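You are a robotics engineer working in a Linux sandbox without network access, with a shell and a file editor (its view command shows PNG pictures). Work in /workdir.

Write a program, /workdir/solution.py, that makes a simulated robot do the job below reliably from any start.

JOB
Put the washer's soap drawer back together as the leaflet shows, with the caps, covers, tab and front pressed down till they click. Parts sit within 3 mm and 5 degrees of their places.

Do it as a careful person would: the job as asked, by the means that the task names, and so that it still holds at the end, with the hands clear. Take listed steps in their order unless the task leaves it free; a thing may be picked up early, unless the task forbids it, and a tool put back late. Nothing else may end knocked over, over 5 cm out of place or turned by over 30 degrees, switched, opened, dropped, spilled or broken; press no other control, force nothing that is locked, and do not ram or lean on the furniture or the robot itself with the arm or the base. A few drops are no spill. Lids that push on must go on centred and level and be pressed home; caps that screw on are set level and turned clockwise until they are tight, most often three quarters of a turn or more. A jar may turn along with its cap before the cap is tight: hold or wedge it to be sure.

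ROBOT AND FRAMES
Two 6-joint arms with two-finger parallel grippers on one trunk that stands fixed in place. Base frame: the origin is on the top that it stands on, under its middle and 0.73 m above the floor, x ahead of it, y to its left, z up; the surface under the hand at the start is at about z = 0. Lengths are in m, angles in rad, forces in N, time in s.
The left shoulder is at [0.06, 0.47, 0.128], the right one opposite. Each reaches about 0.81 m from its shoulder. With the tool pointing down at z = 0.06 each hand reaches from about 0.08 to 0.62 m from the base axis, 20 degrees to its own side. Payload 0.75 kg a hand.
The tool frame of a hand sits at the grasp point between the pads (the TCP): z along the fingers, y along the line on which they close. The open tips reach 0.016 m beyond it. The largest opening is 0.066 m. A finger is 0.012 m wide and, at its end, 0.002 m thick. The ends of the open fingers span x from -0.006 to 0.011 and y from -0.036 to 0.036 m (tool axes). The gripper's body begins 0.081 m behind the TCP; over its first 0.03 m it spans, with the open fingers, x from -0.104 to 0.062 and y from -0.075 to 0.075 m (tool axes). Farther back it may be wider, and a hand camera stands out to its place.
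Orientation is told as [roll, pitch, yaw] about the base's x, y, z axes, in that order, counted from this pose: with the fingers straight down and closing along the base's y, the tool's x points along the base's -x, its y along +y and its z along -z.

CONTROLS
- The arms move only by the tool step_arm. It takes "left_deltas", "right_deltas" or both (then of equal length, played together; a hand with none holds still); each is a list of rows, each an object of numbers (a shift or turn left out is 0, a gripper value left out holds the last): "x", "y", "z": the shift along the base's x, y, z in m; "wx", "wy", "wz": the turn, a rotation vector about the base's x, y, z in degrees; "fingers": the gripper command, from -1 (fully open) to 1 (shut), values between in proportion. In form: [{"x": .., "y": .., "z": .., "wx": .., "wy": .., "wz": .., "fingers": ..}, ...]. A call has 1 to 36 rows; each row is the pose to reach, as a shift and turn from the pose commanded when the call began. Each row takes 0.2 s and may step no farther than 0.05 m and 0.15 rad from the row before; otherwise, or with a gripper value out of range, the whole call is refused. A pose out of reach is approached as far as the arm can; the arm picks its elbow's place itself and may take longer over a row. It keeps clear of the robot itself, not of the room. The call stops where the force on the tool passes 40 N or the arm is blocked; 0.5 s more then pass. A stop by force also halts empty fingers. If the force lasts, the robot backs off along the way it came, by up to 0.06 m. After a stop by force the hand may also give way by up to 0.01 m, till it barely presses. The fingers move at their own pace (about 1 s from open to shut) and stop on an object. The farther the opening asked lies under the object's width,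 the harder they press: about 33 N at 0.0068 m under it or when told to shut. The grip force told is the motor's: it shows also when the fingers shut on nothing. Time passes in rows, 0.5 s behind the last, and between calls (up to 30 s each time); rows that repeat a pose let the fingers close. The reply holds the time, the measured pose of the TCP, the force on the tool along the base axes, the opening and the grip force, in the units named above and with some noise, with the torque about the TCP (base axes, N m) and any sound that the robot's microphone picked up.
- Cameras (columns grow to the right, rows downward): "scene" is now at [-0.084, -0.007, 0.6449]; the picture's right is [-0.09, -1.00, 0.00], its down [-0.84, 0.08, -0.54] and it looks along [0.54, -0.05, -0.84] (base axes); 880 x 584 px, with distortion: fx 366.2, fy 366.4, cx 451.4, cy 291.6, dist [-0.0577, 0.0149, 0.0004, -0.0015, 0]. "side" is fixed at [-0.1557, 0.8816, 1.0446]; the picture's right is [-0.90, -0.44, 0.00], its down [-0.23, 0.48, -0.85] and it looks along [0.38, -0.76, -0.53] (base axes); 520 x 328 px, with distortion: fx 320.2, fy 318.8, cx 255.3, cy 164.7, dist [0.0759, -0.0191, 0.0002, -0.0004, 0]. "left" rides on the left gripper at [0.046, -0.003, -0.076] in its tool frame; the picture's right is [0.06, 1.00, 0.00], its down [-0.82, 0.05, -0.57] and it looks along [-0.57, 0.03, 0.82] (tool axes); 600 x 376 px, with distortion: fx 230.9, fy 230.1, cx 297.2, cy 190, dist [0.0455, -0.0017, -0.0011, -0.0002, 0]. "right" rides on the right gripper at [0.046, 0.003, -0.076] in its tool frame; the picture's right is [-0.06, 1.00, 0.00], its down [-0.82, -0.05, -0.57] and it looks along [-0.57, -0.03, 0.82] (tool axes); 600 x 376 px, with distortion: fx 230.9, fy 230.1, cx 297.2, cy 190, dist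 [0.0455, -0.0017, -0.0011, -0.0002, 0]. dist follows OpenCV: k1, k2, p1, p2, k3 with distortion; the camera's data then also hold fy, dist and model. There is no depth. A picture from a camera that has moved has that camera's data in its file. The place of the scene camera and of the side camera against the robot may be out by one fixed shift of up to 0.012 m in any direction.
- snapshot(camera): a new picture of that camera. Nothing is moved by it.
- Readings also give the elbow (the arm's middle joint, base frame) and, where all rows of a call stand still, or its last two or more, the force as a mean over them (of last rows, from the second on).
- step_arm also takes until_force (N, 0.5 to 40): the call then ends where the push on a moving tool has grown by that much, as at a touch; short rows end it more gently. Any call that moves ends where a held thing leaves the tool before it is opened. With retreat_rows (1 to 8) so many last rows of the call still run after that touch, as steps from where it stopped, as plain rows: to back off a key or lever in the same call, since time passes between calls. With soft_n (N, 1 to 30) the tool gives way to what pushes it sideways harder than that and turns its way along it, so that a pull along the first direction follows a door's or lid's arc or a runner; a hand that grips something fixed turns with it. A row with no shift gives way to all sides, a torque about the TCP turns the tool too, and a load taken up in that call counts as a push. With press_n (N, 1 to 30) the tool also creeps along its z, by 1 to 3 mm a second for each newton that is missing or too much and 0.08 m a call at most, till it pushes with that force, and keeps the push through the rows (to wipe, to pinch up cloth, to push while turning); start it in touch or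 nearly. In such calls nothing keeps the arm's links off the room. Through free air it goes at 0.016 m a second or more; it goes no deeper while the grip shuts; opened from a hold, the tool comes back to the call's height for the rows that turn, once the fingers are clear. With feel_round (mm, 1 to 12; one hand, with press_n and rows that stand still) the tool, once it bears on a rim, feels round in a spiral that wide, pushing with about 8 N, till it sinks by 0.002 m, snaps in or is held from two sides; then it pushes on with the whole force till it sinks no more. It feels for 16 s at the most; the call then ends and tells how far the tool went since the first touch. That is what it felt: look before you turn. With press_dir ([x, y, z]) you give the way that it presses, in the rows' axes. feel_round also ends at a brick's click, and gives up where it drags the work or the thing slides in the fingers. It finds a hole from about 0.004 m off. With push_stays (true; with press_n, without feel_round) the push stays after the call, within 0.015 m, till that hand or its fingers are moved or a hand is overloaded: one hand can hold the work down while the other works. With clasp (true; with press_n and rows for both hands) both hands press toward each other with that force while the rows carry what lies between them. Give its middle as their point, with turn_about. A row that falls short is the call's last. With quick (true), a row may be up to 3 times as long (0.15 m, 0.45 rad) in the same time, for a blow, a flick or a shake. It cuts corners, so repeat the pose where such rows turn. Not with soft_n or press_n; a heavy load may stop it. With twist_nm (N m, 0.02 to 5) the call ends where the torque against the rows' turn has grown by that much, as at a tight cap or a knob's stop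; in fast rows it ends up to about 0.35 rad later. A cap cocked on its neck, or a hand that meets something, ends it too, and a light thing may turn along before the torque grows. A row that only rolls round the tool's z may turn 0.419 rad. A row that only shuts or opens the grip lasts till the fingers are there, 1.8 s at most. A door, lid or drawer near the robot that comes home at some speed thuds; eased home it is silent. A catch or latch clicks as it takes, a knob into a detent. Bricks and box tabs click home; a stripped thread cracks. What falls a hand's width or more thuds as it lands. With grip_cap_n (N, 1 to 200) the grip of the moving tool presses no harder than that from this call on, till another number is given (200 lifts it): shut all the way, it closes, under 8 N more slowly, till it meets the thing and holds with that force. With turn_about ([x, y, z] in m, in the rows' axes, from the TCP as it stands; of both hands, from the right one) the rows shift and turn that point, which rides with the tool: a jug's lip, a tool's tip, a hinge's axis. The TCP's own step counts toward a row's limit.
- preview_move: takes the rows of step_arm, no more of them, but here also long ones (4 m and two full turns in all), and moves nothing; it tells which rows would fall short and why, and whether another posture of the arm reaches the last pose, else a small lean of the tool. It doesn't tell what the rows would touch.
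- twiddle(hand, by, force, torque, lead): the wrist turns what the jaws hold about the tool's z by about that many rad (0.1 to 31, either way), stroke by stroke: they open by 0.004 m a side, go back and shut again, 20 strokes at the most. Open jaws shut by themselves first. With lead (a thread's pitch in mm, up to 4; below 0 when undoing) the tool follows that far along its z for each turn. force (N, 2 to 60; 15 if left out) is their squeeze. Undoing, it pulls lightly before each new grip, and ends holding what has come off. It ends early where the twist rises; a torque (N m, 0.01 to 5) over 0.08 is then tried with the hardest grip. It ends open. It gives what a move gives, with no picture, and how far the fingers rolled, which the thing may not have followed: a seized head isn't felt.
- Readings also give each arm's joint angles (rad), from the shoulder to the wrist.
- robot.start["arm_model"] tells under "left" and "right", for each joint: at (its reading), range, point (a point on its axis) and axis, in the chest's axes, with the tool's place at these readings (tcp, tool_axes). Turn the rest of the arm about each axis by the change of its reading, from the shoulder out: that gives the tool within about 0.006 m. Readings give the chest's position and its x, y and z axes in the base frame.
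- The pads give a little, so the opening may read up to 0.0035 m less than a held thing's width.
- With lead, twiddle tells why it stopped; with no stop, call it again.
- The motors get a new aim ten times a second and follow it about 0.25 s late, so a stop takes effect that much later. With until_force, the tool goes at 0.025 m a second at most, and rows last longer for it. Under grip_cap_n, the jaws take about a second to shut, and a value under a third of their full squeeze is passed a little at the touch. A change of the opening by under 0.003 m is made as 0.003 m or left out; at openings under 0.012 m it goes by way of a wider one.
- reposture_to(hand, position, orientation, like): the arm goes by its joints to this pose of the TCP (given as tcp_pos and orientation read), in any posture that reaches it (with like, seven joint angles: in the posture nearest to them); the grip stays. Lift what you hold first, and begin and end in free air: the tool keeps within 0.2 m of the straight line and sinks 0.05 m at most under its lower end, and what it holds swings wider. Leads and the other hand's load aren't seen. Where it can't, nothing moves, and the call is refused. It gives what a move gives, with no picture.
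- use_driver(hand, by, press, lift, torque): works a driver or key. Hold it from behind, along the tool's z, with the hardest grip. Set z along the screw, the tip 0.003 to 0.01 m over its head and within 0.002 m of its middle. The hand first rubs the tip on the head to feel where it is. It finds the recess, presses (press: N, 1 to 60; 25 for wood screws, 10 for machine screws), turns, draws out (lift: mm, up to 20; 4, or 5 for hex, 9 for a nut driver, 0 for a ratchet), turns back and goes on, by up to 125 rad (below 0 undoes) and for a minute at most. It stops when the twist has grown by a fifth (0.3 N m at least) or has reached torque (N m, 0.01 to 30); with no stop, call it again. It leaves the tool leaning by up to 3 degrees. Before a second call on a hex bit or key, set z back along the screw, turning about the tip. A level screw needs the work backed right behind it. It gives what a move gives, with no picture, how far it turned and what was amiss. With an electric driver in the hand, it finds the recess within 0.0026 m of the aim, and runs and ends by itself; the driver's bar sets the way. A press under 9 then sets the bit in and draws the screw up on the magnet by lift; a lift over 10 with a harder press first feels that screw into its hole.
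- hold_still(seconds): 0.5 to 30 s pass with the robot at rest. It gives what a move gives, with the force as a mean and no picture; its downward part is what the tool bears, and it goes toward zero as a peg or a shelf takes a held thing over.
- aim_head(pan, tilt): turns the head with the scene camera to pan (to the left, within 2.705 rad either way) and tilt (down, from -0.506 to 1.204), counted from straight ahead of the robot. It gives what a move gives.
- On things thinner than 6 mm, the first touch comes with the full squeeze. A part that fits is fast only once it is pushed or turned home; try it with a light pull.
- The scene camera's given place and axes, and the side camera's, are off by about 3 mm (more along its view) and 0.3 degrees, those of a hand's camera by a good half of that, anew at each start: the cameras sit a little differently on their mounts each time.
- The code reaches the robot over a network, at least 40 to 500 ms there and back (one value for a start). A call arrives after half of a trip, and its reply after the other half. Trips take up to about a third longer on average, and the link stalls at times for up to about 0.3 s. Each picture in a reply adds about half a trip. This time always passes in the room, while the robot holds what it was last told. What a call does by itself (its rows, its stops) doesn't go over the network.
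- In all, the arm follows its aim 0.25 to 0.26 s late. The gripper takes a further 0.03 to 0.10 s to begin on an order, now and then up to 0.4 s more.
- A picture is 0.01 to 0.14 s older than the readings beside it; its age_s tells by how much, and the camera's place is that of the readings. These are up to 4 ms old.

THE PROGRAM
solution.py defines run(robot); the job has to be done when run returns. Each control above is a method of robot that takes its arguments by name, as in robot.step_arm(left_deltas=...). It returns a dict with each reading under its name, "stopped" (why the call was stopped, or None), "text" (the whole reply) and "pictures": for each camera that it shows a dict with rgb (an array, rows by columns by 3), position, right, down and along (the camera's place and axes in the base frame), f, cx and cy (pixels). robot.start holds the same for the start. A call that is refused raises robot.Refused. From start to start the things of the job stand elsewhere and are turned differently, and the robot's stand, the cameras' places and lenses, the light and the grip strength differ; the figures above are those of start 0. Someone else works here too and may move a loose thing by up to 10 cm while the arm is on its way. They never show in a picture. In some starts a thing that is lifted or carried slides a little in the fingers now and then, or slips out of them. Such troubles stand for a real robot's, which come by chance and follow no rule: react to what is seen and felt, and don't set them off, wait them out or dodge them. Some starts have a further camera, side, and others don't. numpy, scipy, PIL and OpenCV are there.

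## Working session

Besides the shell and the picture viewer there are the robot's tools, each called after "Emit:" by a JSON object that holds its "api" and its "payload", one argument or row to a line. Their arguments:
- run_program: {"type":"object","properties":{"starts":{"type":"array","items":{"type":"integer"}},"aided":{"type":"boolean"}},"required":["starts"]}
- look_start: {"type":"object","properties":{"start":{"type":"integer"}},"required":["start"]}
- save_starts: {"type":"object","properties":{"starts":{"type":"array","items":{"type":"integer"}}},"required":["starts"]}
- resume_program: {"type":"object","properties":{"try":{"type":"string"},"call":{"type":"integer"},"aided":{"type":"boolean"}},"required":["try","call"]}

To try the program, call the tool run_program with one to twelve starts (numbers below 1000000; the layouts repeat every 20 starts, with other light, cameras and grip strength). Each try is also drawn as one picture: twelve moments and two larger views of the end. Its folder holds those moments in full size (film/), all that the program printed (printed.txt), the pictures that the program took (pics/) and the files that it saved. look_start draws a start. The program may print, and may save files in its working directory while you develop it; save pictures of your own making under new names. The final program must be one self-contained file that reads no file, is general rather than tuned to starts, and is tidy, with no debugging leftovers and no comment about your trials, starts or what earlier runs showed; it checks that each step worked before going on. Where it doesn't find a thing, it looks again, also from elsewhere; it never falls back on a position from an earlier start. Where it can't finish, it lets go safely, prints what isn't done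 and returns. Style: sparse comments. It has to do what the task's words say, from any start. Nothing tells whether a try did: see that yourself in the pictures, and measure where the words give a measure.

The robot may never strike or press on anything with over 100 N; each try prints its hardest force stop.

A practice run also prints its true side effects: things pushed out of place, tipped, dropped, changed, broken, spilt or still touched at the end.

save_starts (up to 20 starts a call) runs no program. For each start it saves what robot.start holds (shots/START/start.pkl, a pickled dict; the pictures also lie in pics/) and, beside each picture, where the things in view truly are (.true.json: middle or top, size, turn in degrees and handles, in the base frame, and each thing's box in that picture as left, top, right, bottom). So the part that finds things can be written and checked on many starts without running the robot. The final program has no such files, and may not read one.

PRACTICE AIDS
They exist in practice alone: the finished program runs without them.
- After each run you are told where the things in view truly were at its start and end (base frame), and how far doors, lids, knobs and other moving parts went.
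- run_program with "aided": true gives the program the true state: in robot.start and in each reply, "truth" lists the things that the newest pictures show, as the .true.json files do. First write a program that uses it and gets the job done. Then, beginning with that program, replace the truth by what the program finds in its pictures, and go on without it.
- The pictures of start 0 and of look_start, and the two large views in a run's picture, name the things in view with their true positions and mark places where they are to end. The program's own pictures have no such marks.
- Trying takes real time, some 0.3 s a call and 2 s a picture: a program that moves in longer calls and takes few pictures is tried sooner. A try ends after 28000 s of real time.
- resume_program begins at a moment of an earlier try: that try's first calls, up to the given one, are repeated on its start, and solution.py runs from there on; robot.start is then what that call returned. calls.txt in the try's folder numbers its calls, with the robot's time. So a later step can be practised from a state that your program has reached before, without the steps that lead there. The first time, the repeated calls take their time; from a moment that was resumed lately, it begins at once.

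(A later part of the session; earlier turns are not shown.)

```bash
cd /workdir; ls dev dev/src; wc -l dev/src/*; cat dev/build.sh
```

```text
dev:
all.py
arm3.pkl
base0.py
base1.py
build.sh
cams004.pkl
cover_par.pkl
debug.py
drop.py
e1.py
e2.py
e3.py
e4.py
e5.py
ed.py
greytrue.pkl
kin.py
lagdata.py
lib.py
m_cover.py
m_right.py
m_tub.py
ov.py
replay.py
show.py
show2.py
sol016.py
sol017.py
sol018.py
src
src_v1
src_v2
src_v3
src_v4
src_v5
src_v7
src_v7a
stiff.py
sumry.py
t1.py
t10.py
t11.py
t2.py
t20.py
t21.py
t22.py
t23.py
t24.py
t25.py
t26.py
t27.py
t28.py
t3.py
t30.py
t31.py
t32.py
t33.py
t34.py
t35.py
t36.py
t37.py
t38.py
t39.py
t4.py
t40.py
t41.py
t5.py
t6.py
t7.py
t8.py
t9.py
tools.py
tub_par.pkl
vis.py
x1.py
x2.py
x30.py
x31.py
x32.py

dev/src:
1_geometry.py
2_shapes.py
3_pictures.py
4_things.py
5_arms.py
6_world.py
7_plans.py
8_job.py
  108 dev/src/1_geometry.py
  145 dev/src/2_shapes.py
  283 dev/src/3_pictures.py
  112 dev/src/4_things.py
  294 dev/src/5_arms.py
  320 dev/src/6_world.py
  185 dev/src/7_plans.py
  351 dev/src/8_job.py
 1798 total
#!/bin/bash
# build.sh [extra.py ...] : development build; build.sh final : the program alone
cd /workdir/dev
if [ "$1" = final ]; then cat src/[1-9]_*.py > ../solution.py; else cat src/[1-9]_*.py debug.py "$@" > ../solution.py; fi
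python3 -m py_compile ../solution.py && wc -l ../solution.py
```

```bash
cd /workdir; cat dev/src/8_*.py
```

```text
# ---------------------------------------------------------------- the job

class Job:
    def __init__(self, robot):
        self.robot, self.world = robot, World(robot)
        self.planner, self.arms, self.tub = Planner(self.world), self.world.arms, self.world.tub
        self.mishaps, self.gaze = (Trouble, robot.Refused, np.linalg.LinAlgError), None

    def travel(self, arm, T, width=None):
        other, span = self.world.other(arm), max(width or 0, arm.width)
        poses = self.planner.route(arm, T, span)
        if not poses and not other.held and T is not arm.rest:
            self.park(other)
            poses = self.planner.route(arm, T, span)
        if not poses:
            raise Trouble(f"the {arm.name} hand finds no way")
        arm.follow(poses, width)

    def park(self, *arms):
        away = [arm for arm in arms if norm(arm.tool()[:3, 3] - arm.rest[:3, 3]) > 0.03]
        for arm in sorted(away, key=lambda a: not self.planner.route(a, a.rest, a.width)):
            self.travel(arm, arm.rest)

    def gazes(self):
        for gaze in ((-0.1, 0.95), (0.35, 1.05), (-0.55, 1.05)):
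            if gaze != self.gaze:
                self.gaze = gaze
                self.robot.aim_head(pan=gaze[0], tilt=gaze[1])
            yield self.world.snap(self.world.head)

    def overview(self):
        """Looks from the head where the tub and the loose things are now."""
        world, head = self.world, self.world.head
        self.park(*self.arms)
        if not any(self.tub.T is not None and world.track(head, self.tub) or world.find(head, self.tub) for _ in self.gazes()):
            raise Trouble("the tub is not in sight")
        loose = sorted((t for t in world.things[1:] if not t.holder), key=lambda t: (t is not world.leaflet, not t.shape.hue))
        lost = [t for t in loose if t.T is None or not world.track(head, t)]
        for thing in lost:
            world.forget(thing)
        for thing in lost:
            world.find(head, thing)
        world.note_backdrop()

    def survey(self):
        """Finds all things, then learns each arm's errors from views of the tub."""
        for arm in self.arms:
            arm.move(arm.rest, OPEN)
        self.overview()
        for arm in self.arms:
            for yaw, tilt in ((50, 12), (0, 12), (85, 36)):
                T = self.planner.over(arm, apply(self.tub.T, (-0.03, 0, 0.05)), 0.2, -arm.side * yaw * DEG, tilt * DEG)
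                if T is not None:
                    self.travel(arm, T)
                    if not self.world.look(arm, [self.tub]):
                        self.overview()
            self.park(arm)
        for thing in self.world.parts:
            if not thing.shape.hue and thing.T is not None and thing.T[2, 2] < 0.99:
                self.inspect(thing, thing.middle())

    def inspect(self, thing, spot, yaw=0, farther=0.0):
        """Searches for a thing with a hand's camera above a spot."""
        world, distance = self.world, 0.135 + 0.4 * max(thing.shape.size) + farther
        for arm in sorted(self.arms, key=lambda a: norm(spot - a.shoulder)):
            T = self.planner.over(arm, spot, distance, arm.side * yaw * DEG)
            if T is not None:
                self.travel(arm, T, OPEN)
                world.look(arm, [self.tub])
                world.forget(thing)
                thing.last_seen = spot
                return world.find(arm, thing, distance)
        return False

    def locate(self, thing):
        """Finds how a thing lies: where the head sees it, else with the hands all over the table."""
        world = self.world
        for _ in range(2):
            self.overview()
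            if any(self.inspect(thing, thing.middle(), yaw) for yaw in (0, -80)):
                return
        thing.backdrop = None
        self.park(*self.arms)
        if any(world.find(world.head, thing) and self.inspect(thing, thing.middle()) for _ in self.gazes()):
            return
        for x, y in itertools.product((0.42, 0.2), (-0.1, -0.35, 0.15)):
            if self.inspect(thing, np.array([x, y, 0]), 0, 0.08) and self.inspect(thing, thing.middle()):
                return
        raise Blocked(f"the {thing.name} is not in sight")

    def approach(self, thing):
        """Plans a move and brings its hand before the thing, until the hand's camera bears the plan out."""
        world = self.world
        for _ in range(4):
            move = self.planner.plan(thing)
            arm, before, settled = move.arm, backed(move.start @ inv(move.hold), 0.055), thing.top_known
            world.rename(thing, move.start)
            self.travel(arm, arm.between(before, before, [1])[0], OPEN)
            if not world.look(arm, [thing]):
                break
            if not settled:
                world.check_top(arm.view, thing)
            if thing.is_near(thing.place(), move.start, 12, 10) and settled == thing.top_known:
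                world.rename(thing, thing.spun_like(thing.place(), move.start))
                return move
        self.planner.misses.append(move.start @ inv(move.hold))
        raise Trouble(f"the {thing.name} is not where it was seen")

    def pick(self, thing, move):
        world, arm = self.world, move.arm
        before = backed(thing.place() @ inv(move.hold), 0.024)
        self.planner.misses.append(thing.place() @ inv(move.hold))
        arm.move(before, move.grip.opening, 0.02)
        arm.settle(before, 0.0015)
        if not world.look(arm, [thing]):
            raise Trouble(f"the {thing.name} is gone")
        grasp = thing.place() @ inv(move.hold)
        if norm(backed(grasp, 0.024)[:3, 3] - arm.tool()[:3, 3]) > 0.003:
            arm.settle(backed(grasp, 0.024), 0.0015)
        arm.slide(apply(grasp, PAD) - apply(arm.tool(), PAD))
        arm.check_free()
        arm.settle(grasp, 0.0014)
        thing.backdrop = world.head.backdrop
        if move.grip.square:
            arm.set_fingers(0)
            if not -0.0045 < arm.width - move.grip.width < 0.003:
                raise Trouble(f"the hand missed the {thing.name}")
            world.clasp(thing, move)
            arm.slipped = False
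            arm.slide(0.04 * Z)
        else:
            self.scoop(thing, move)
        self.planner.misses.pop()

    def scoop(self, thing, move):
        """Slides the lower fingertip along the table under a thing's edge, grips it and lifts it."""
        arm = move.arm
        arm.clicked = False
        arm.lower(0.008, 3)
        arm.ease()
        arm.slide(0.011 * unit(arm.tool()[:3, 2] * (1, 1, 0)), 0.003)
        arm.set_fingers(0)
        arm.slipped = False
        arm.slide(0.09 * Z, 0.006)
        if arm.width < 0.012:
            raise Trouble(f"the hand missed the {thing.name}")
        self.world.wedge(thing, move)

    def check_hold(self, thing):
        """Looks how a thing sits in the fingers, as it may have slid; false if it shows that it sits otherwise."""
        arm = thing.holder
        if arm.has_lost_hold():
            raise Trouble(f"the {thing.name} has slipped out")
        view = self.world.snap(arm)
        if len(trace(view, thing.shape, thing.place())[0]) < 22:
            return True
        for _ in range(3):
            if self.world.track(arm, thing):
                return True
            self.world.loosen(thing, 1.5 * sliding(thing))
        return False

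    def let_go(self, thing):
        arm = thing.holder
        self.world.rebase(thing, None)
        self.world.loosen(thing, doubt(thing, thing.T, 1, 2))
        arm.ease()
        arm.set_fingers(min(arm.width + 0.012, OPEN))
        arm.draw_back(-0.045 * arm.tool()[:3, 2])

    def set_down(self, thing, move):
        world, arm, goal = self.world, thing.holder, move.goal
        self.travel(arm, shifted(goal @ inv(thing.T), 0.03 * Z))
        self.check_hold(thing)
        arm.move(shifted(goal @ inv(thing.T), 0.01 * Z), step=0.015)
        arm.clicked = False
        arm.lower(thing.lowest(thing.place()) + 0.01, 4)
        self.let_go(thing)
        T = pose(thing.T[:3, 3], righting(thing.T[:3, :3] @ goal[2, :3], Z) @ thing.T[:3, :3])
        world.reset(thing, shifted(T, -thing.lowest(T) * Z), (2, 2, 0.3), (0.3, 0.3, 3))
        thing.in_the_way = False
        if not move.steady:
            world.forget(thing)

    def line_up(self, thing, move):
        """Looks at a held part and the tub with both hands' cameras."""
        world, arm = self.world, move.arm
        world.loosen(self.tub, doubt(self.tub, self.tub.T, (0.2, 0.2, 0), (0, 0, 0.1)))
        things = list(dict.fromkeys([self.tub, thing.host, thing]))
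        seen = [t for eye in (world.other(arm), arm) for t in world.look(eye, things)]
        if self.tub not in seen:
            self.back_off()
            self.overview()
            raise Trouble("the tub had been moved")
        if thing not in seen or not thing.is_near(thing.T, move.hold, 4, 7):
            raise Trouble(f"the {thing.name} has slid in the fingers")

    def insert(self, thing, move):
        """Lines a held part up over its seat, lowers it and presses it home."""
        world, arm, watcher = self.world, move.arm, self.world.other(move.arm)
        spin = thing.spun_like(np.eye(4), inv(thing.goal()) @ move.goal)

        def tool_at(height):
            return thing.goal() @ pose(height * Z) @ spin @ inv(thing.T)

        def height():
            return (inv(thing.goal()) @ thing.place())[2, 3]

        near, foot, down = thing.travel + 0.007, thing.T[:3, 3], unit(0.1 * self.tub.T[:3, 0] - Z)
        self.travel(arm, tool_at(max(near + 0.005, 0.07 - thing.goal()[2, 3])))
        way = self.planner.beside(watcher, apply(thing.goal(), (near + 0.01) * Z), (arm.tool(), tool_at(0)))
        if way:
            watcher.follow(way, OPEN)
        self.line_up(thing, move)
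        for _ in range(3):
            aim = tool_at(near)
            arm.settle(aim, 0.0012, foot, down)
            self.line_up(thing, move)
            if norm(apply(aim, foot) - apply(tool_at(near), foot)) < 0.0015:
                break
        aside = min(thing.tries // 2, 2) * 0.0005 * turn(2.4 * thing.tries * Z) @ X
        thing.tries += 1
        arm.settle(shifted(tool_at(thing.travel + 0.003), aside), 0.0005, foot, down)
        arm.clicked, stiff = False, thing.button is not None and not thing.round
        arm.lower(height() + 0.005, 7)
        if stiff and height() < 0.5 * thing.travel:
            arm.lower(height() - 0.002, 12)
        if height() > max(0.004, 0.25 * thing.travel) and not arm.clicked:
            raise Trouble(f"the {thing.name} did not go in")
        if stiff:
            arm.press(33)
        self.let_go(thing)
        world.reset(thing, thing.seat @ spin, (0.7, 0.7, 0.4), (0.3, 0.3, 0.8), thing.host)
        if thing.button is None:
            seen = [t for eye in (watcher, arm) for t in world.look(eye, [self.tub, thing])]
            self.confirm(thing, thing in seen and thing.is_seated(thing.place()))
        else:
            self.confirm(thing, arm.clicked or self.press(thing))

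    def press(self, thing):
        """Presses a part down with shut fingers, and tells whether it clicked."""
        arm, T = self.planner.fingertip(thing)
        self.travel(arm, shifted(T, 0.02 * Z), 0)
        arm.settle(shifted(T, 0.005 * Z), 0.001, TIP, -Z)
        arm.clicked = False
        arm.lower(0.012, 7)
        arm.press(35)
        arm.draw_back(0.04 * Z)
        return arm.clicked

    def confirm(self, thing, home):
        if not home:
            raise Trouble(f"the {thing.name} does not sit right")
        self.world.accept(thing)

    def back_off(self):
        """Frees the hands after a mishap."""
        for arm in self.arms:
            if arm.held and arm.has_lost_hold():
                self.world.forget(arm.held)
            T, hand = arm.tool(), np.vstack(hand_solids(arm.width))
            if arm.held:
                arm.draw_back(max(0.085 - arm.held.lowest(arm.held.place()), 0.005) * Z)
            elif self.planner.room(arm, T, hand) < 0.012:
                if arm.width > 0.003:
                    arm.set_fingers(min(arm.width + 0.006, OPEN))
                arm.draw_back(-0.05 * T[:3, 2])

    def carry(self, thing):
        """Takes a held thing one move nearer to its place."""
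        move = self.planner.plan(thing) if self.check_hold(thing) else self.planner.plan_rescue(thing)
        self.planner.misses.append(move.goal @ inv(move.hold))
        if move.seats:
            self.insert(thing, move)
        else:
            self.set_down(thing, move)
        self.planner.misses.pop()

    def make_room(self, thing):
        """Stands the nearest loose part aside."""
        loose = [t for t in self.world.parts if t is not thing and t.T is not None and not t.holder]
        gaps = [t.shape.distance(apply(inv(t.T), [thing.middle()]))[0] - max(thing.shape.size) / 2 for t in loose]
        if not thing.in_the_way and min(gaps, default=1) < 0.06:
            other = loose[np.argmin(gaps)]
            other.in_the_way = True
            self.work_on(other, lambda: not other.in_the_way)

    def work_on(self, thing, done):
        """Moves a part until done() says so, finding it anew after each mishap."""
        self.planner.misses, pressed, patience = [], False, 18
        failure = Trouble(f"the {thing.name} could not be brought to its place")
        while patience > 0:
            patience -= 1
            try:
                if thing.holder not in self.arms:
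                    if not thing.inspected:
                        self.locate(thing)
                    if thing.is_seated(thing.place()) and not pressed:
                        pressed = True
                        return self.confirm(thing, thing.button is None or self.press(thing))
                    self.pick(thing, self.approach(thing))
                self.carry(thing)
                if done():
                    return
            except self.mishaps as mishap:
                failure = mishap
                self.back_off()
                if thing.holder not in self.arms:
                    self.world.forget(thing)
                if isinstance(mishap, Blocked) and thing.holder:
                    self.lay_down(thing.holder)
                elif isinstance(mishap, Blocked):
                    patience -= 2
                    self.make_room(thing)
        raise failure

    def lay_down(self, arm):
        """Lowers what a hand holds onto whatever lies under it."""
        arm.clicked = False
        arm.lower(arm.held.lowest(arm.held.place()) + 0.01, 4)
        thing = arm.held
        self.let_go(thing)
        self.world.forget(thing)

    def finish(self):
        """Lets go of everything and takes the hands clear."""
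        for attempt in range(4):
            try:
                for arm in self.arms:
                    if arm.held and attempt < 2:
                        self.set_down(arm.held, self.planner.plan_rescue(arm.held))
                    elif arm.held:
                        self.lay_down(arm)
                return self.park(*self.arms)
            except self.mishaps:
                self.back_off()

    def run(self):
        try:
            self.survey()
            for thing in self.world.parts:
                self.work_on(thing, lambda: thing.home)
        except self.mishaps as mishap:
            print(f"Stopped: {mishap}.")
        self.finish()
        undone = [thing.name for thing in self.world.parts if not thing.home]
        print(f"Not fitted: {', '.join(undone)}." if undone else "The soap drawer is together.")


def run(robot):
    Job(robot).run()
```

```bash
cd /workdir; cat dev/src/4_*.py dev/src/7_*.py
```

```text
# ---------------------------------------------------------------- things

UPRIGHT = [np.eye(3)]


def tipped(axis, *degrees):
    return [turn(a * DEG * axis) for a in degrees]


class Grip:
    """Where fingers take a thing, the axis on which they close, its width there and their gap from it, in mm."""

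    def __init__(self, point, axis, width, cost=0, gap=6):
        self.point, self.axis, self.width, self.cost = np.array(point) * MM, axis, width * MM, cost
        self.opening, self.square = (width + 2 * gap) * MM, max(abs(axis)) > 0.99


class Thing:
    """A shape and, once found, its pose T: in the base frame, or in that of its holder.

    It can be set down in the turns stands, and may also be found in the turns lies; spins counts the turns about its z
    that look alike. A part has a seat (mm) in its host and begins to enter it at the height travel above that.
    If it clicks, it has a button: the point to be pressed on.
    """

    def __init__(self, name, shape, stands=UPRIGHT, lies=(), spins=1, host=None, seat=(0, 0, 0), travel=0, grips=(),
                 button=None):
        self.name, self.shape, self.stands, self.lies, self.spins, self.host = name, shape, stands, lies, spins, host
        self.seat, self.travel, self.grips = pose(np.array(seat) * MM), travel * MM, grips
        self.button = None if button is None else np.array(button) * MM
        self.round, self.looks = not len(shape.boxes), shape
        self.T = self.former = self.holder = self.span = self.backdrop = None
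        self.last_seen, self.tries = np.array([0.35, 0, 0]), 0
        self.inspected = self.top_known = self.in_the_way = self.home = False

    def place(self):
        return self.holder.place() @ self.T if self.holder else self.T

    def goal(self):
        return self.host.place() @ self.seat

    def middle(self):
        return self.last_seen if self.T is None else apply(self.place(), self.shape.centre)

    def lowest(self, T):
        return apply(T, self.shape.points)[:, 2].min()

    def spun(self, T):
        return [T @ pose(R=turn(2 * np.pi * k / self.spins * Z)) for k in range(self.spins)]

    def spun_like(self, T, goal):
        return min(self.spun(T), key=lambda S: norm(turn_of(inv(S) @ goal)))

    def is_near(self, T, goal, shift, angle):
        """Whether the poses T and goal differ by less than so many mm and degrees, spins aside."""
        askew = angle_between(T[:3, 2], goal[:3, 2]) if self.round else norm(turn_of(inv(self.spun_like(T, goal)) @ goal))
        return norm(apply(T, self.shape.centre) - apply(goal, self.shape.centre)) < shift * MM and askew < angle * DEG

    def is_seated(self, T):
        return self.host is not None and self.host.T is not None and self.is_near(T, self.goal(), 3, 5)


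def cap(name, radius, height, hue, host, seat, travel):
    return Thing(name, Shape(rods=[(0, 0, radius, 0, height, 1.5)], hue=hue, step=2), tipped(Y, 0, 90), (), 24,
                 host, seat, travel, [Grip((0, 0, height - 13), Y, 2 * radius)], (0, 0, height))


def cover(name, length, hue, tub, y):
    return Thing(name, cover_shape(length, hue), UPRIGHT, tipped(Y, 20, -20) + tipped(X, 25, -25), 1,
                 tub, (length / 2 - 102, y, 51), 7, [Grip((9, 0, 17), Y, 12)], (4, 0, 26))


def gate(name, tub, x, y):
    shape = Shape([(-2, 2, -28, 28, 0, 52, 0), (-6, 6, -12, 12, 51, 72, 1.5)], hue=(266, 24, 0.25))
    return Thing(name, shape, tipped(Y, 86), tipped(Y, 0, 35, 65, 105) + tipped(X, 90), 2, tub, (x, y, 4), 54,
                 [Grip((0, 0, 61), X, 12), Grip((0, 0, 63), Y, 24, 1), Grip((0, 0, 42), Y, 56, 6, 4.5)]
                 + [Grip((0, y, z), X, 4, 8) for y, z in ((20, 28), (-20, 28), (0, 10))])


def liquid_cup(tub):
    return Thing("liquid cup", cup_shape(), tipped(X, 0, 90, -90), tipped(Y, 90, -90, -160), 1, tub, (-53, 60.4, 4), 54,
                 [Grip((41.5, 0, 62), Y, 26), Grip((41.5, 0, 62), X, 12, 1), Grip((10, 0, 22), Y, 56, 6, 4.5)])


def release_tab(tub):
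    shape = Shape([(-21, 21, -14, 14, 14, 28, 2.5), (-10.5, 10.5, -7.5, 7.5, 0, 15, 0.5)], hue=(24, 14, 0.62), step=2)
    return Thing("release tab", shape, tipped(X, 0, 90), tipped(X, 67, 180) + tipped(Y, 55, 90), 2, tub, (68, 0, 41), 13,
                 [Grip((0, 0, 20), Y, 28), Grip((0, 0, 20), X, 42, 1), Grip((13, 0, 21), Y, 28, 6)], (0, 0, 28))


def front_panel(tub):
    """Face up it can only be taken aslant by an edge, with one fingertip slid under it."""
    grips = [Grip((-4.1, 0, 70), X, 16), Grip((-4.1, 0, 7), X, 16, 6)] + [Grip((9, y, 49), Y, 20, 2) for y in (-55, 55)]
    grips += [Grip((-7.9, y, 41 + 27.3 * end), unit(X + end * Z), 34, 6 + abs(y) / 25, 3) for end in (-1, 1)
              for y in (0, -25, 25)]
    return Thing("front panel", panel_shape(), tipped(Y, 0, -90, 180), tipped(Y, 90, 30, -30, 62, -62), 1,
                 tub, (-120.5, 0, 2), 30, grips, (-4.1, 0, 82))


def make_things():
    """The tub, the leaflet, and the parts in the leaflet's order."""
    tub = Thing("tub", tub_shape())
    leaflet = Thing("leaflet", Shape([(0, 3, -210, 210, 0, 306, 0)], step=8, pale=True), tipped(Y, 29))
    cup = liquid_cup(tub)
    teal, yellow, blue, green = (176, 21, 0.25), (50, 14, 0.35), (210, 16, 0.42), (125, 35, 0.25)
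    parts = [cap(f"{column} cap", 10, 42, teal, tub, (*post, 6), 35) for column, post in zip(("bleach", "softener"), POSTS)]
    parts += [cover("softener cover", 130, blue, tub, -60.4), cover("bleach cover", 100, green, tub, 0),
              gate("right gate", tub, 81.25, -60.4), gate("left gate", tub, 58.15, 60.4), cup,
              release_tab(tub), cap("short cap", 9, 36, yellow, cup, (-12.1, 0, 6), 28), front_panel(tub)]
    return tub, leaflet, parts


# ---------------------------------------------------------------- plans

SPARE = [(0.17, -0.015), (0.17, -0.09), (0.17, 0.06), (0.15, -0.16), (0.15, 0.13), (0.13, -0.23), (0.13, 0.2)]


def ways_to_hold(thing):
    """The thing's poses in the tool's frame, with their grips and costs."""
    ways = []
    for grip, side, tilt in itertools.product(thing.grips, (1, -1)[thing.round:], range(-176, 180, 8)):
        y = side * grip.axis
        z = turn(tilt * DEG * y) @ unit(y * y[2] - Z)
        R = np.c_[np.cross(y, z), y, z]
        for shallow in (0, 0.003)[:1 + grip.square]:
            tool = backed(pose(grip.point - R @ PAD, R), shallow)
            if thing.shape.distance(apply(tool, np.vstack(hand_solids(grip.width + 0.005)))).min() > 0.001:
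                ways.append((inv(tool), grip, grip.cost + shallow / 0.002))
    return ways


class Move:
    """An arm takes a thing at pose start, holds it at pose hold in its tool frame, and brings it to goal."""

    def __init__(self, arm, hold, grip, start, goal, seats):
        self.arm, self.hold, self.grip, self.start, self.goal, self.seats = arm, hold, grip, start, goal, seats
        self.steady = True


class Planner:
    def __init__(self, world):
        self.world, self.holds, self.misses = world, {}, []

    @staticmethod
    def strain(arm, T):
        """How awkward tool poses are."""
        (yaw, ahead), stretch = arm.heading(T), arm.stretch(T)
        cost = (lean(T) / (20 * DEG)) ** 2 + 0.4 * ((yaw - ahead) / (90 * DEG)) ** 2 + 0.4 * (stretch > 0.57)
        return np.where((lean(T) < 62 * DEG) & (0.22 < stretch) & (stretch < REACH) & (abs(yaw - ahead) < 2.8), cost, np.inf)

    def fits(self, arm, T, width, floor, rise, thing, margin=0.0015):
        """Whether the arm has room with its tool at T and on its way there, and can rise from there."""
        hand = np.vstack(hand_solids(width))
        if apply(T, hand)[:, 2].min() < floor + margin or arm.stretch(shifted(T, rise * Z)) > REACH:
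            return False
        if any(self.world.clearance(apply(backed(T, back), hand), thing) < margin for back in (0, 0.015, 0.03)):
            return False
        return self.world.clearance(arm.links(T), thing) > LINK and arm.can_reach(T) and arm.can_reach(shifted(T, rise * Z))

    def spare_places(self, thing, R):
        """Free places for a thing turned by R on the table before the tub."""
        for spot in SPARE[::-1] if thing.in_the_way else SPARE:
            T = pose((*spot, 0) - R @ thing.shape.centre, R)
            T = shifted(T, -thing.lowest(T) * Z)
            P = apply(T, thing.shape.points[::3])
            if self.world.clearance(P, thing) > 0.02 and norm(P[:, :2]).min() > 0.085:
                yield T

    def plan(self, thing):
        """The next move on a thing's way to its seat; first it may have to be stood up, or just got out of a fix."""
        if thing.top_known and not thing.in_the_way:
            move = self.first_move(thing, thing.stands, True)
        else:
            move = self.first_move(thing, thing.stands, False, thing.stands[0][2, 2])
        return move or self.plan_rescue(thing)

    def plan_rescue(self, thing):
        """A move that brings a thing to the open table, tipped as it is."""
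        move = self.first_move(thing, [thing.place()[:3, :3]], False)
        if not move:
            raise Blocked(f"no hand can bring the {thing.name} from where it is to its place")
        move.steady = False
        return move

    def first_move(self, thing, stands, seats, upright=-1):
        """The first of the easiest moves, by way of rests on the table, to the seat or to a rest that is so upright."""
        arms, held = self.world.arms, thing.holder
        if thing not in self.holds:
            self.holds[thing] = ways_to_hold(thing)
        holds = ([(thing.T, held.grip, 0)] if held else []) + self.holds[thing]
        turns = [turn(yaw * DEG * Z) @ R for R in stands for yaw in range(0, 45 if thing.round and R[2, 2] > 0.9 else 360, 45)]
        rests = [T for R in turns for T in itertools.islice(self.spare_places(thing, R), 2)]
        stances = np.array([thing.spun(T) for T in [thing.place()] + rests + [thing.goal()]])
        tools = stances[:, None] @ np.array([inv(hold[0]) for hold in holds])[:, None]
        cost = np.stack([self.strain(arm, tools) for arm in arms], 1)  # by stance, arm, hold and spin
        checked, last = np.zeros(cost.shape, bool), len(stances) - 1
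        cost[last] = 2 * cost[last] if seats else np.inf
        for miss in self.misses:
            cost += 2.5 * (abs(tools - miss) * (1, 1, 1, 15) < 0.3).all((-2, -1))[:, None]
        if held:
            cost[0], checked[0] = np.inf, True
            cost[0, arms.index(held), 0, 0] = 0
        ends = np.r_[False, (stances[1:-1, 0, 2, 2] > upright - 0.01) & (not seats), seats]

        def holds_up(n, a, h, s):
            if not checked[n, a, h, s]:
                T, checked[n, a, h, s] = stances[n, s], True
                rise = max(thing.travel + 0.012, 0.08 - T[2, 3]) if n == last else 0.04
                margin = 0.0015 if holds[h][1].square and not (held and h == 0) else -0.001
                if not self.fits(arms[a], tools[n, h, s], holds[h][1].opening, thing.lowest(T), rise, thing, margin):
                    cost[n, a, h, s] = np.inf
            return np.isfinite(cost[n, a, h, s])

        while path := cheapest_path(cost, np.array([hold[2] for hold in holds]) + 1.5, ends):
            if all([holds_up(*grasp) for grasp in path]):
                (_, a, h, s), (n, _, _, t) = path[:2]
                return Move(arms[a], *holds[h][:2], stances[0, s], stances[n, t], n == last)

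    def viewpoints(self, arm, point, distances, cost):
        """Tool poses from which the hand's camera looks at a point, best first; cost rates yaw, tilt and distance."""
        options = itertools.product(np.arange(-180, 180, 15) * DEG, np.arange(0, 50, 12) * DEG, distances)
        for yaw, tilt, distance in sorted(options, key=lambda option: cost(*option)):
            T = pointing((0, 0, 0), yaw, tilt)
            T = shifted(T, point - apply(T, arm.mount[:3, 3] + distance * turn(-19 * DEG * Y) @ Z))
            if arm.stretch(T) < 0.575 and apply(T, HAND)[:, 2].min() > 0.06 and self.room(arm, T, HAND) > 0.025:
                if arm.can_reach(T):
                    yield T

    def over(self, arm, point, distance, yaw=0.0, tilt=0.0):
        return next(self.viewpoints(arm, point, distance + np.array([0, 0.03, 0.06, 0.1]),
                                    lambda y, t, d: 1 - np.cos(y - yaw) + 3 * (t - tilt) ** 2 + 6 * d), None)

    def beside(self, arm, point, worker_poses):
        """The way to a view across that of the working hand."""
        across = self.world.other(arm).heading(worker_poses[0])[0]
        views = self.viewpoints(arm, point, (0.15, 0.175, 0.2, 0.23, 0.27),
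                                lambda y, t, d: 2 * np.cos(y - across) ** 2 + 4 * (t - 0.6) ** 2 + 12 * d)
        views = (T for T in views if all(self.world.arm_gap(arm, T, other) > 0.022 for other in worker_poses))
        return next(filter(None, (self.route(arm, T, OPEN) for T in itertools.islice(views, 25))), None)

    def fingertip(self, thing):
        """The arm and tool pose that put shut fingers on a part's button from above."""
        options = []
        for arm, yaw, tilt in itertools.product(self.world.arms, range(-180, 180, 15), (0, 8, 16, 24)):
            T = pointing((0, 0, 0), yaw * DEG, tilt * DEG)
            T = shifted(T, apply(thing.place(), thing.button) - apply(T, TIP))
            options.append((self.strain(arm, T) + tilt / 8, len(options), arm, T))
        for _, _, arm, T in sorted(options):
            if self.fits(arm, shifted(T, 0.003 * Z), 0, 0, 0.025, thing):
                return arm, T
        raise Trouble("no hand has room to press")

    def room(self, arm, T, load):
        """How far the arm and the points load of its tool keep from all things and the mast, and above the mats."""
        P = apply(T, load)
        return min(self.world.clearance(P), P[:, 2].min() - 0.018, norm(P[:, :2]).min() - MAST + 0.02,
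                   self.world.clearance(arm.links(T)) - LINK + 0.015)

    def route(self, arm, B, width):
        """Poses that lead to B, rising as far as is needed to clear all things; None if there is no such way."""
        A, load = arm.tool(), np.vstack(hand_solids(width))
        if arm.held:
            load = np.vstack([load, apply(arm.held.T, arm.held.shape.points[::5])])
        gap = min(0.015, self.world.arm_gap(arm, A) - 0.005)
        low, high = sorted((A[2, 3], B[2, 3]))
        least = 0.125 if not arm.held and norm(A[:2, 3] - B[:2, 3]) > 0.06 else 0
        for top in np.r_[max(low, least), np.arange(max(high, least), 0.36, 0.015)]:
            up, over = (shifted(T, max(top - T[2, 3], 0) * Z) for T in (A, B))
            rise, across, sink = (arm.line(P, Q, step) if abs(P - Q).max() > 1e-6 else []
                                  for P, Q, step in ((A, up, 0.04), (up, over, 0.04), (over, B, 0.025)))
            if not arm.can_follow(rise + across, 0.07):
                across = arm.swing(up, over)
            across = [shifted(T, 1.3 * max(MAST + 0.005 - norm(apply(T, load)[:, :2]).min(), 0) * X) for T in across]
            if all(self.room(arm, T, load) > 0.012 for P, Q in zip([up] + across, across + [over])
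                   for T in arm.between(P, Q, (0, 0.33, 0.67))):
                poses = rise + across + sink or [B]
                smooth = arm.can_follow(poses, 0.02) or not arm.at_ease(arm.q, 0.04)
                return poses if smooth and all(self.world.arm_gap(arm, T) > gap for T in poses) else None


def cheapest_path(cost, hold_cost, ends):
    """The grasps (stance, arm, hold, spin), taking and leaving in turn, that lead from stance 0 to one of the ends."""
    least, to_go = cost.min(3), np.where(ends, 0, np.inf)
    for _ in range(5):
        arriving = least + to_go[:, None, None]
        arriving[0] = np.inf
        leaving = 0.5 * least + hold_cost + arriving.min(0)
        to_go = np.where(ends, 0, leaving.min((1, 2)))
    path, here = [], 0
    while np.isfinite(to_go[0]) and not ends[here]:
        a, h = np.unravel_index(leaving[here].argmin(), leaving[here].shape)
        there = arriving[:, a, h].argmin()
        path += [(n, a, h, cost[n, a, h].argmin()) for n in (here, there)]
        here = there
    return path
```

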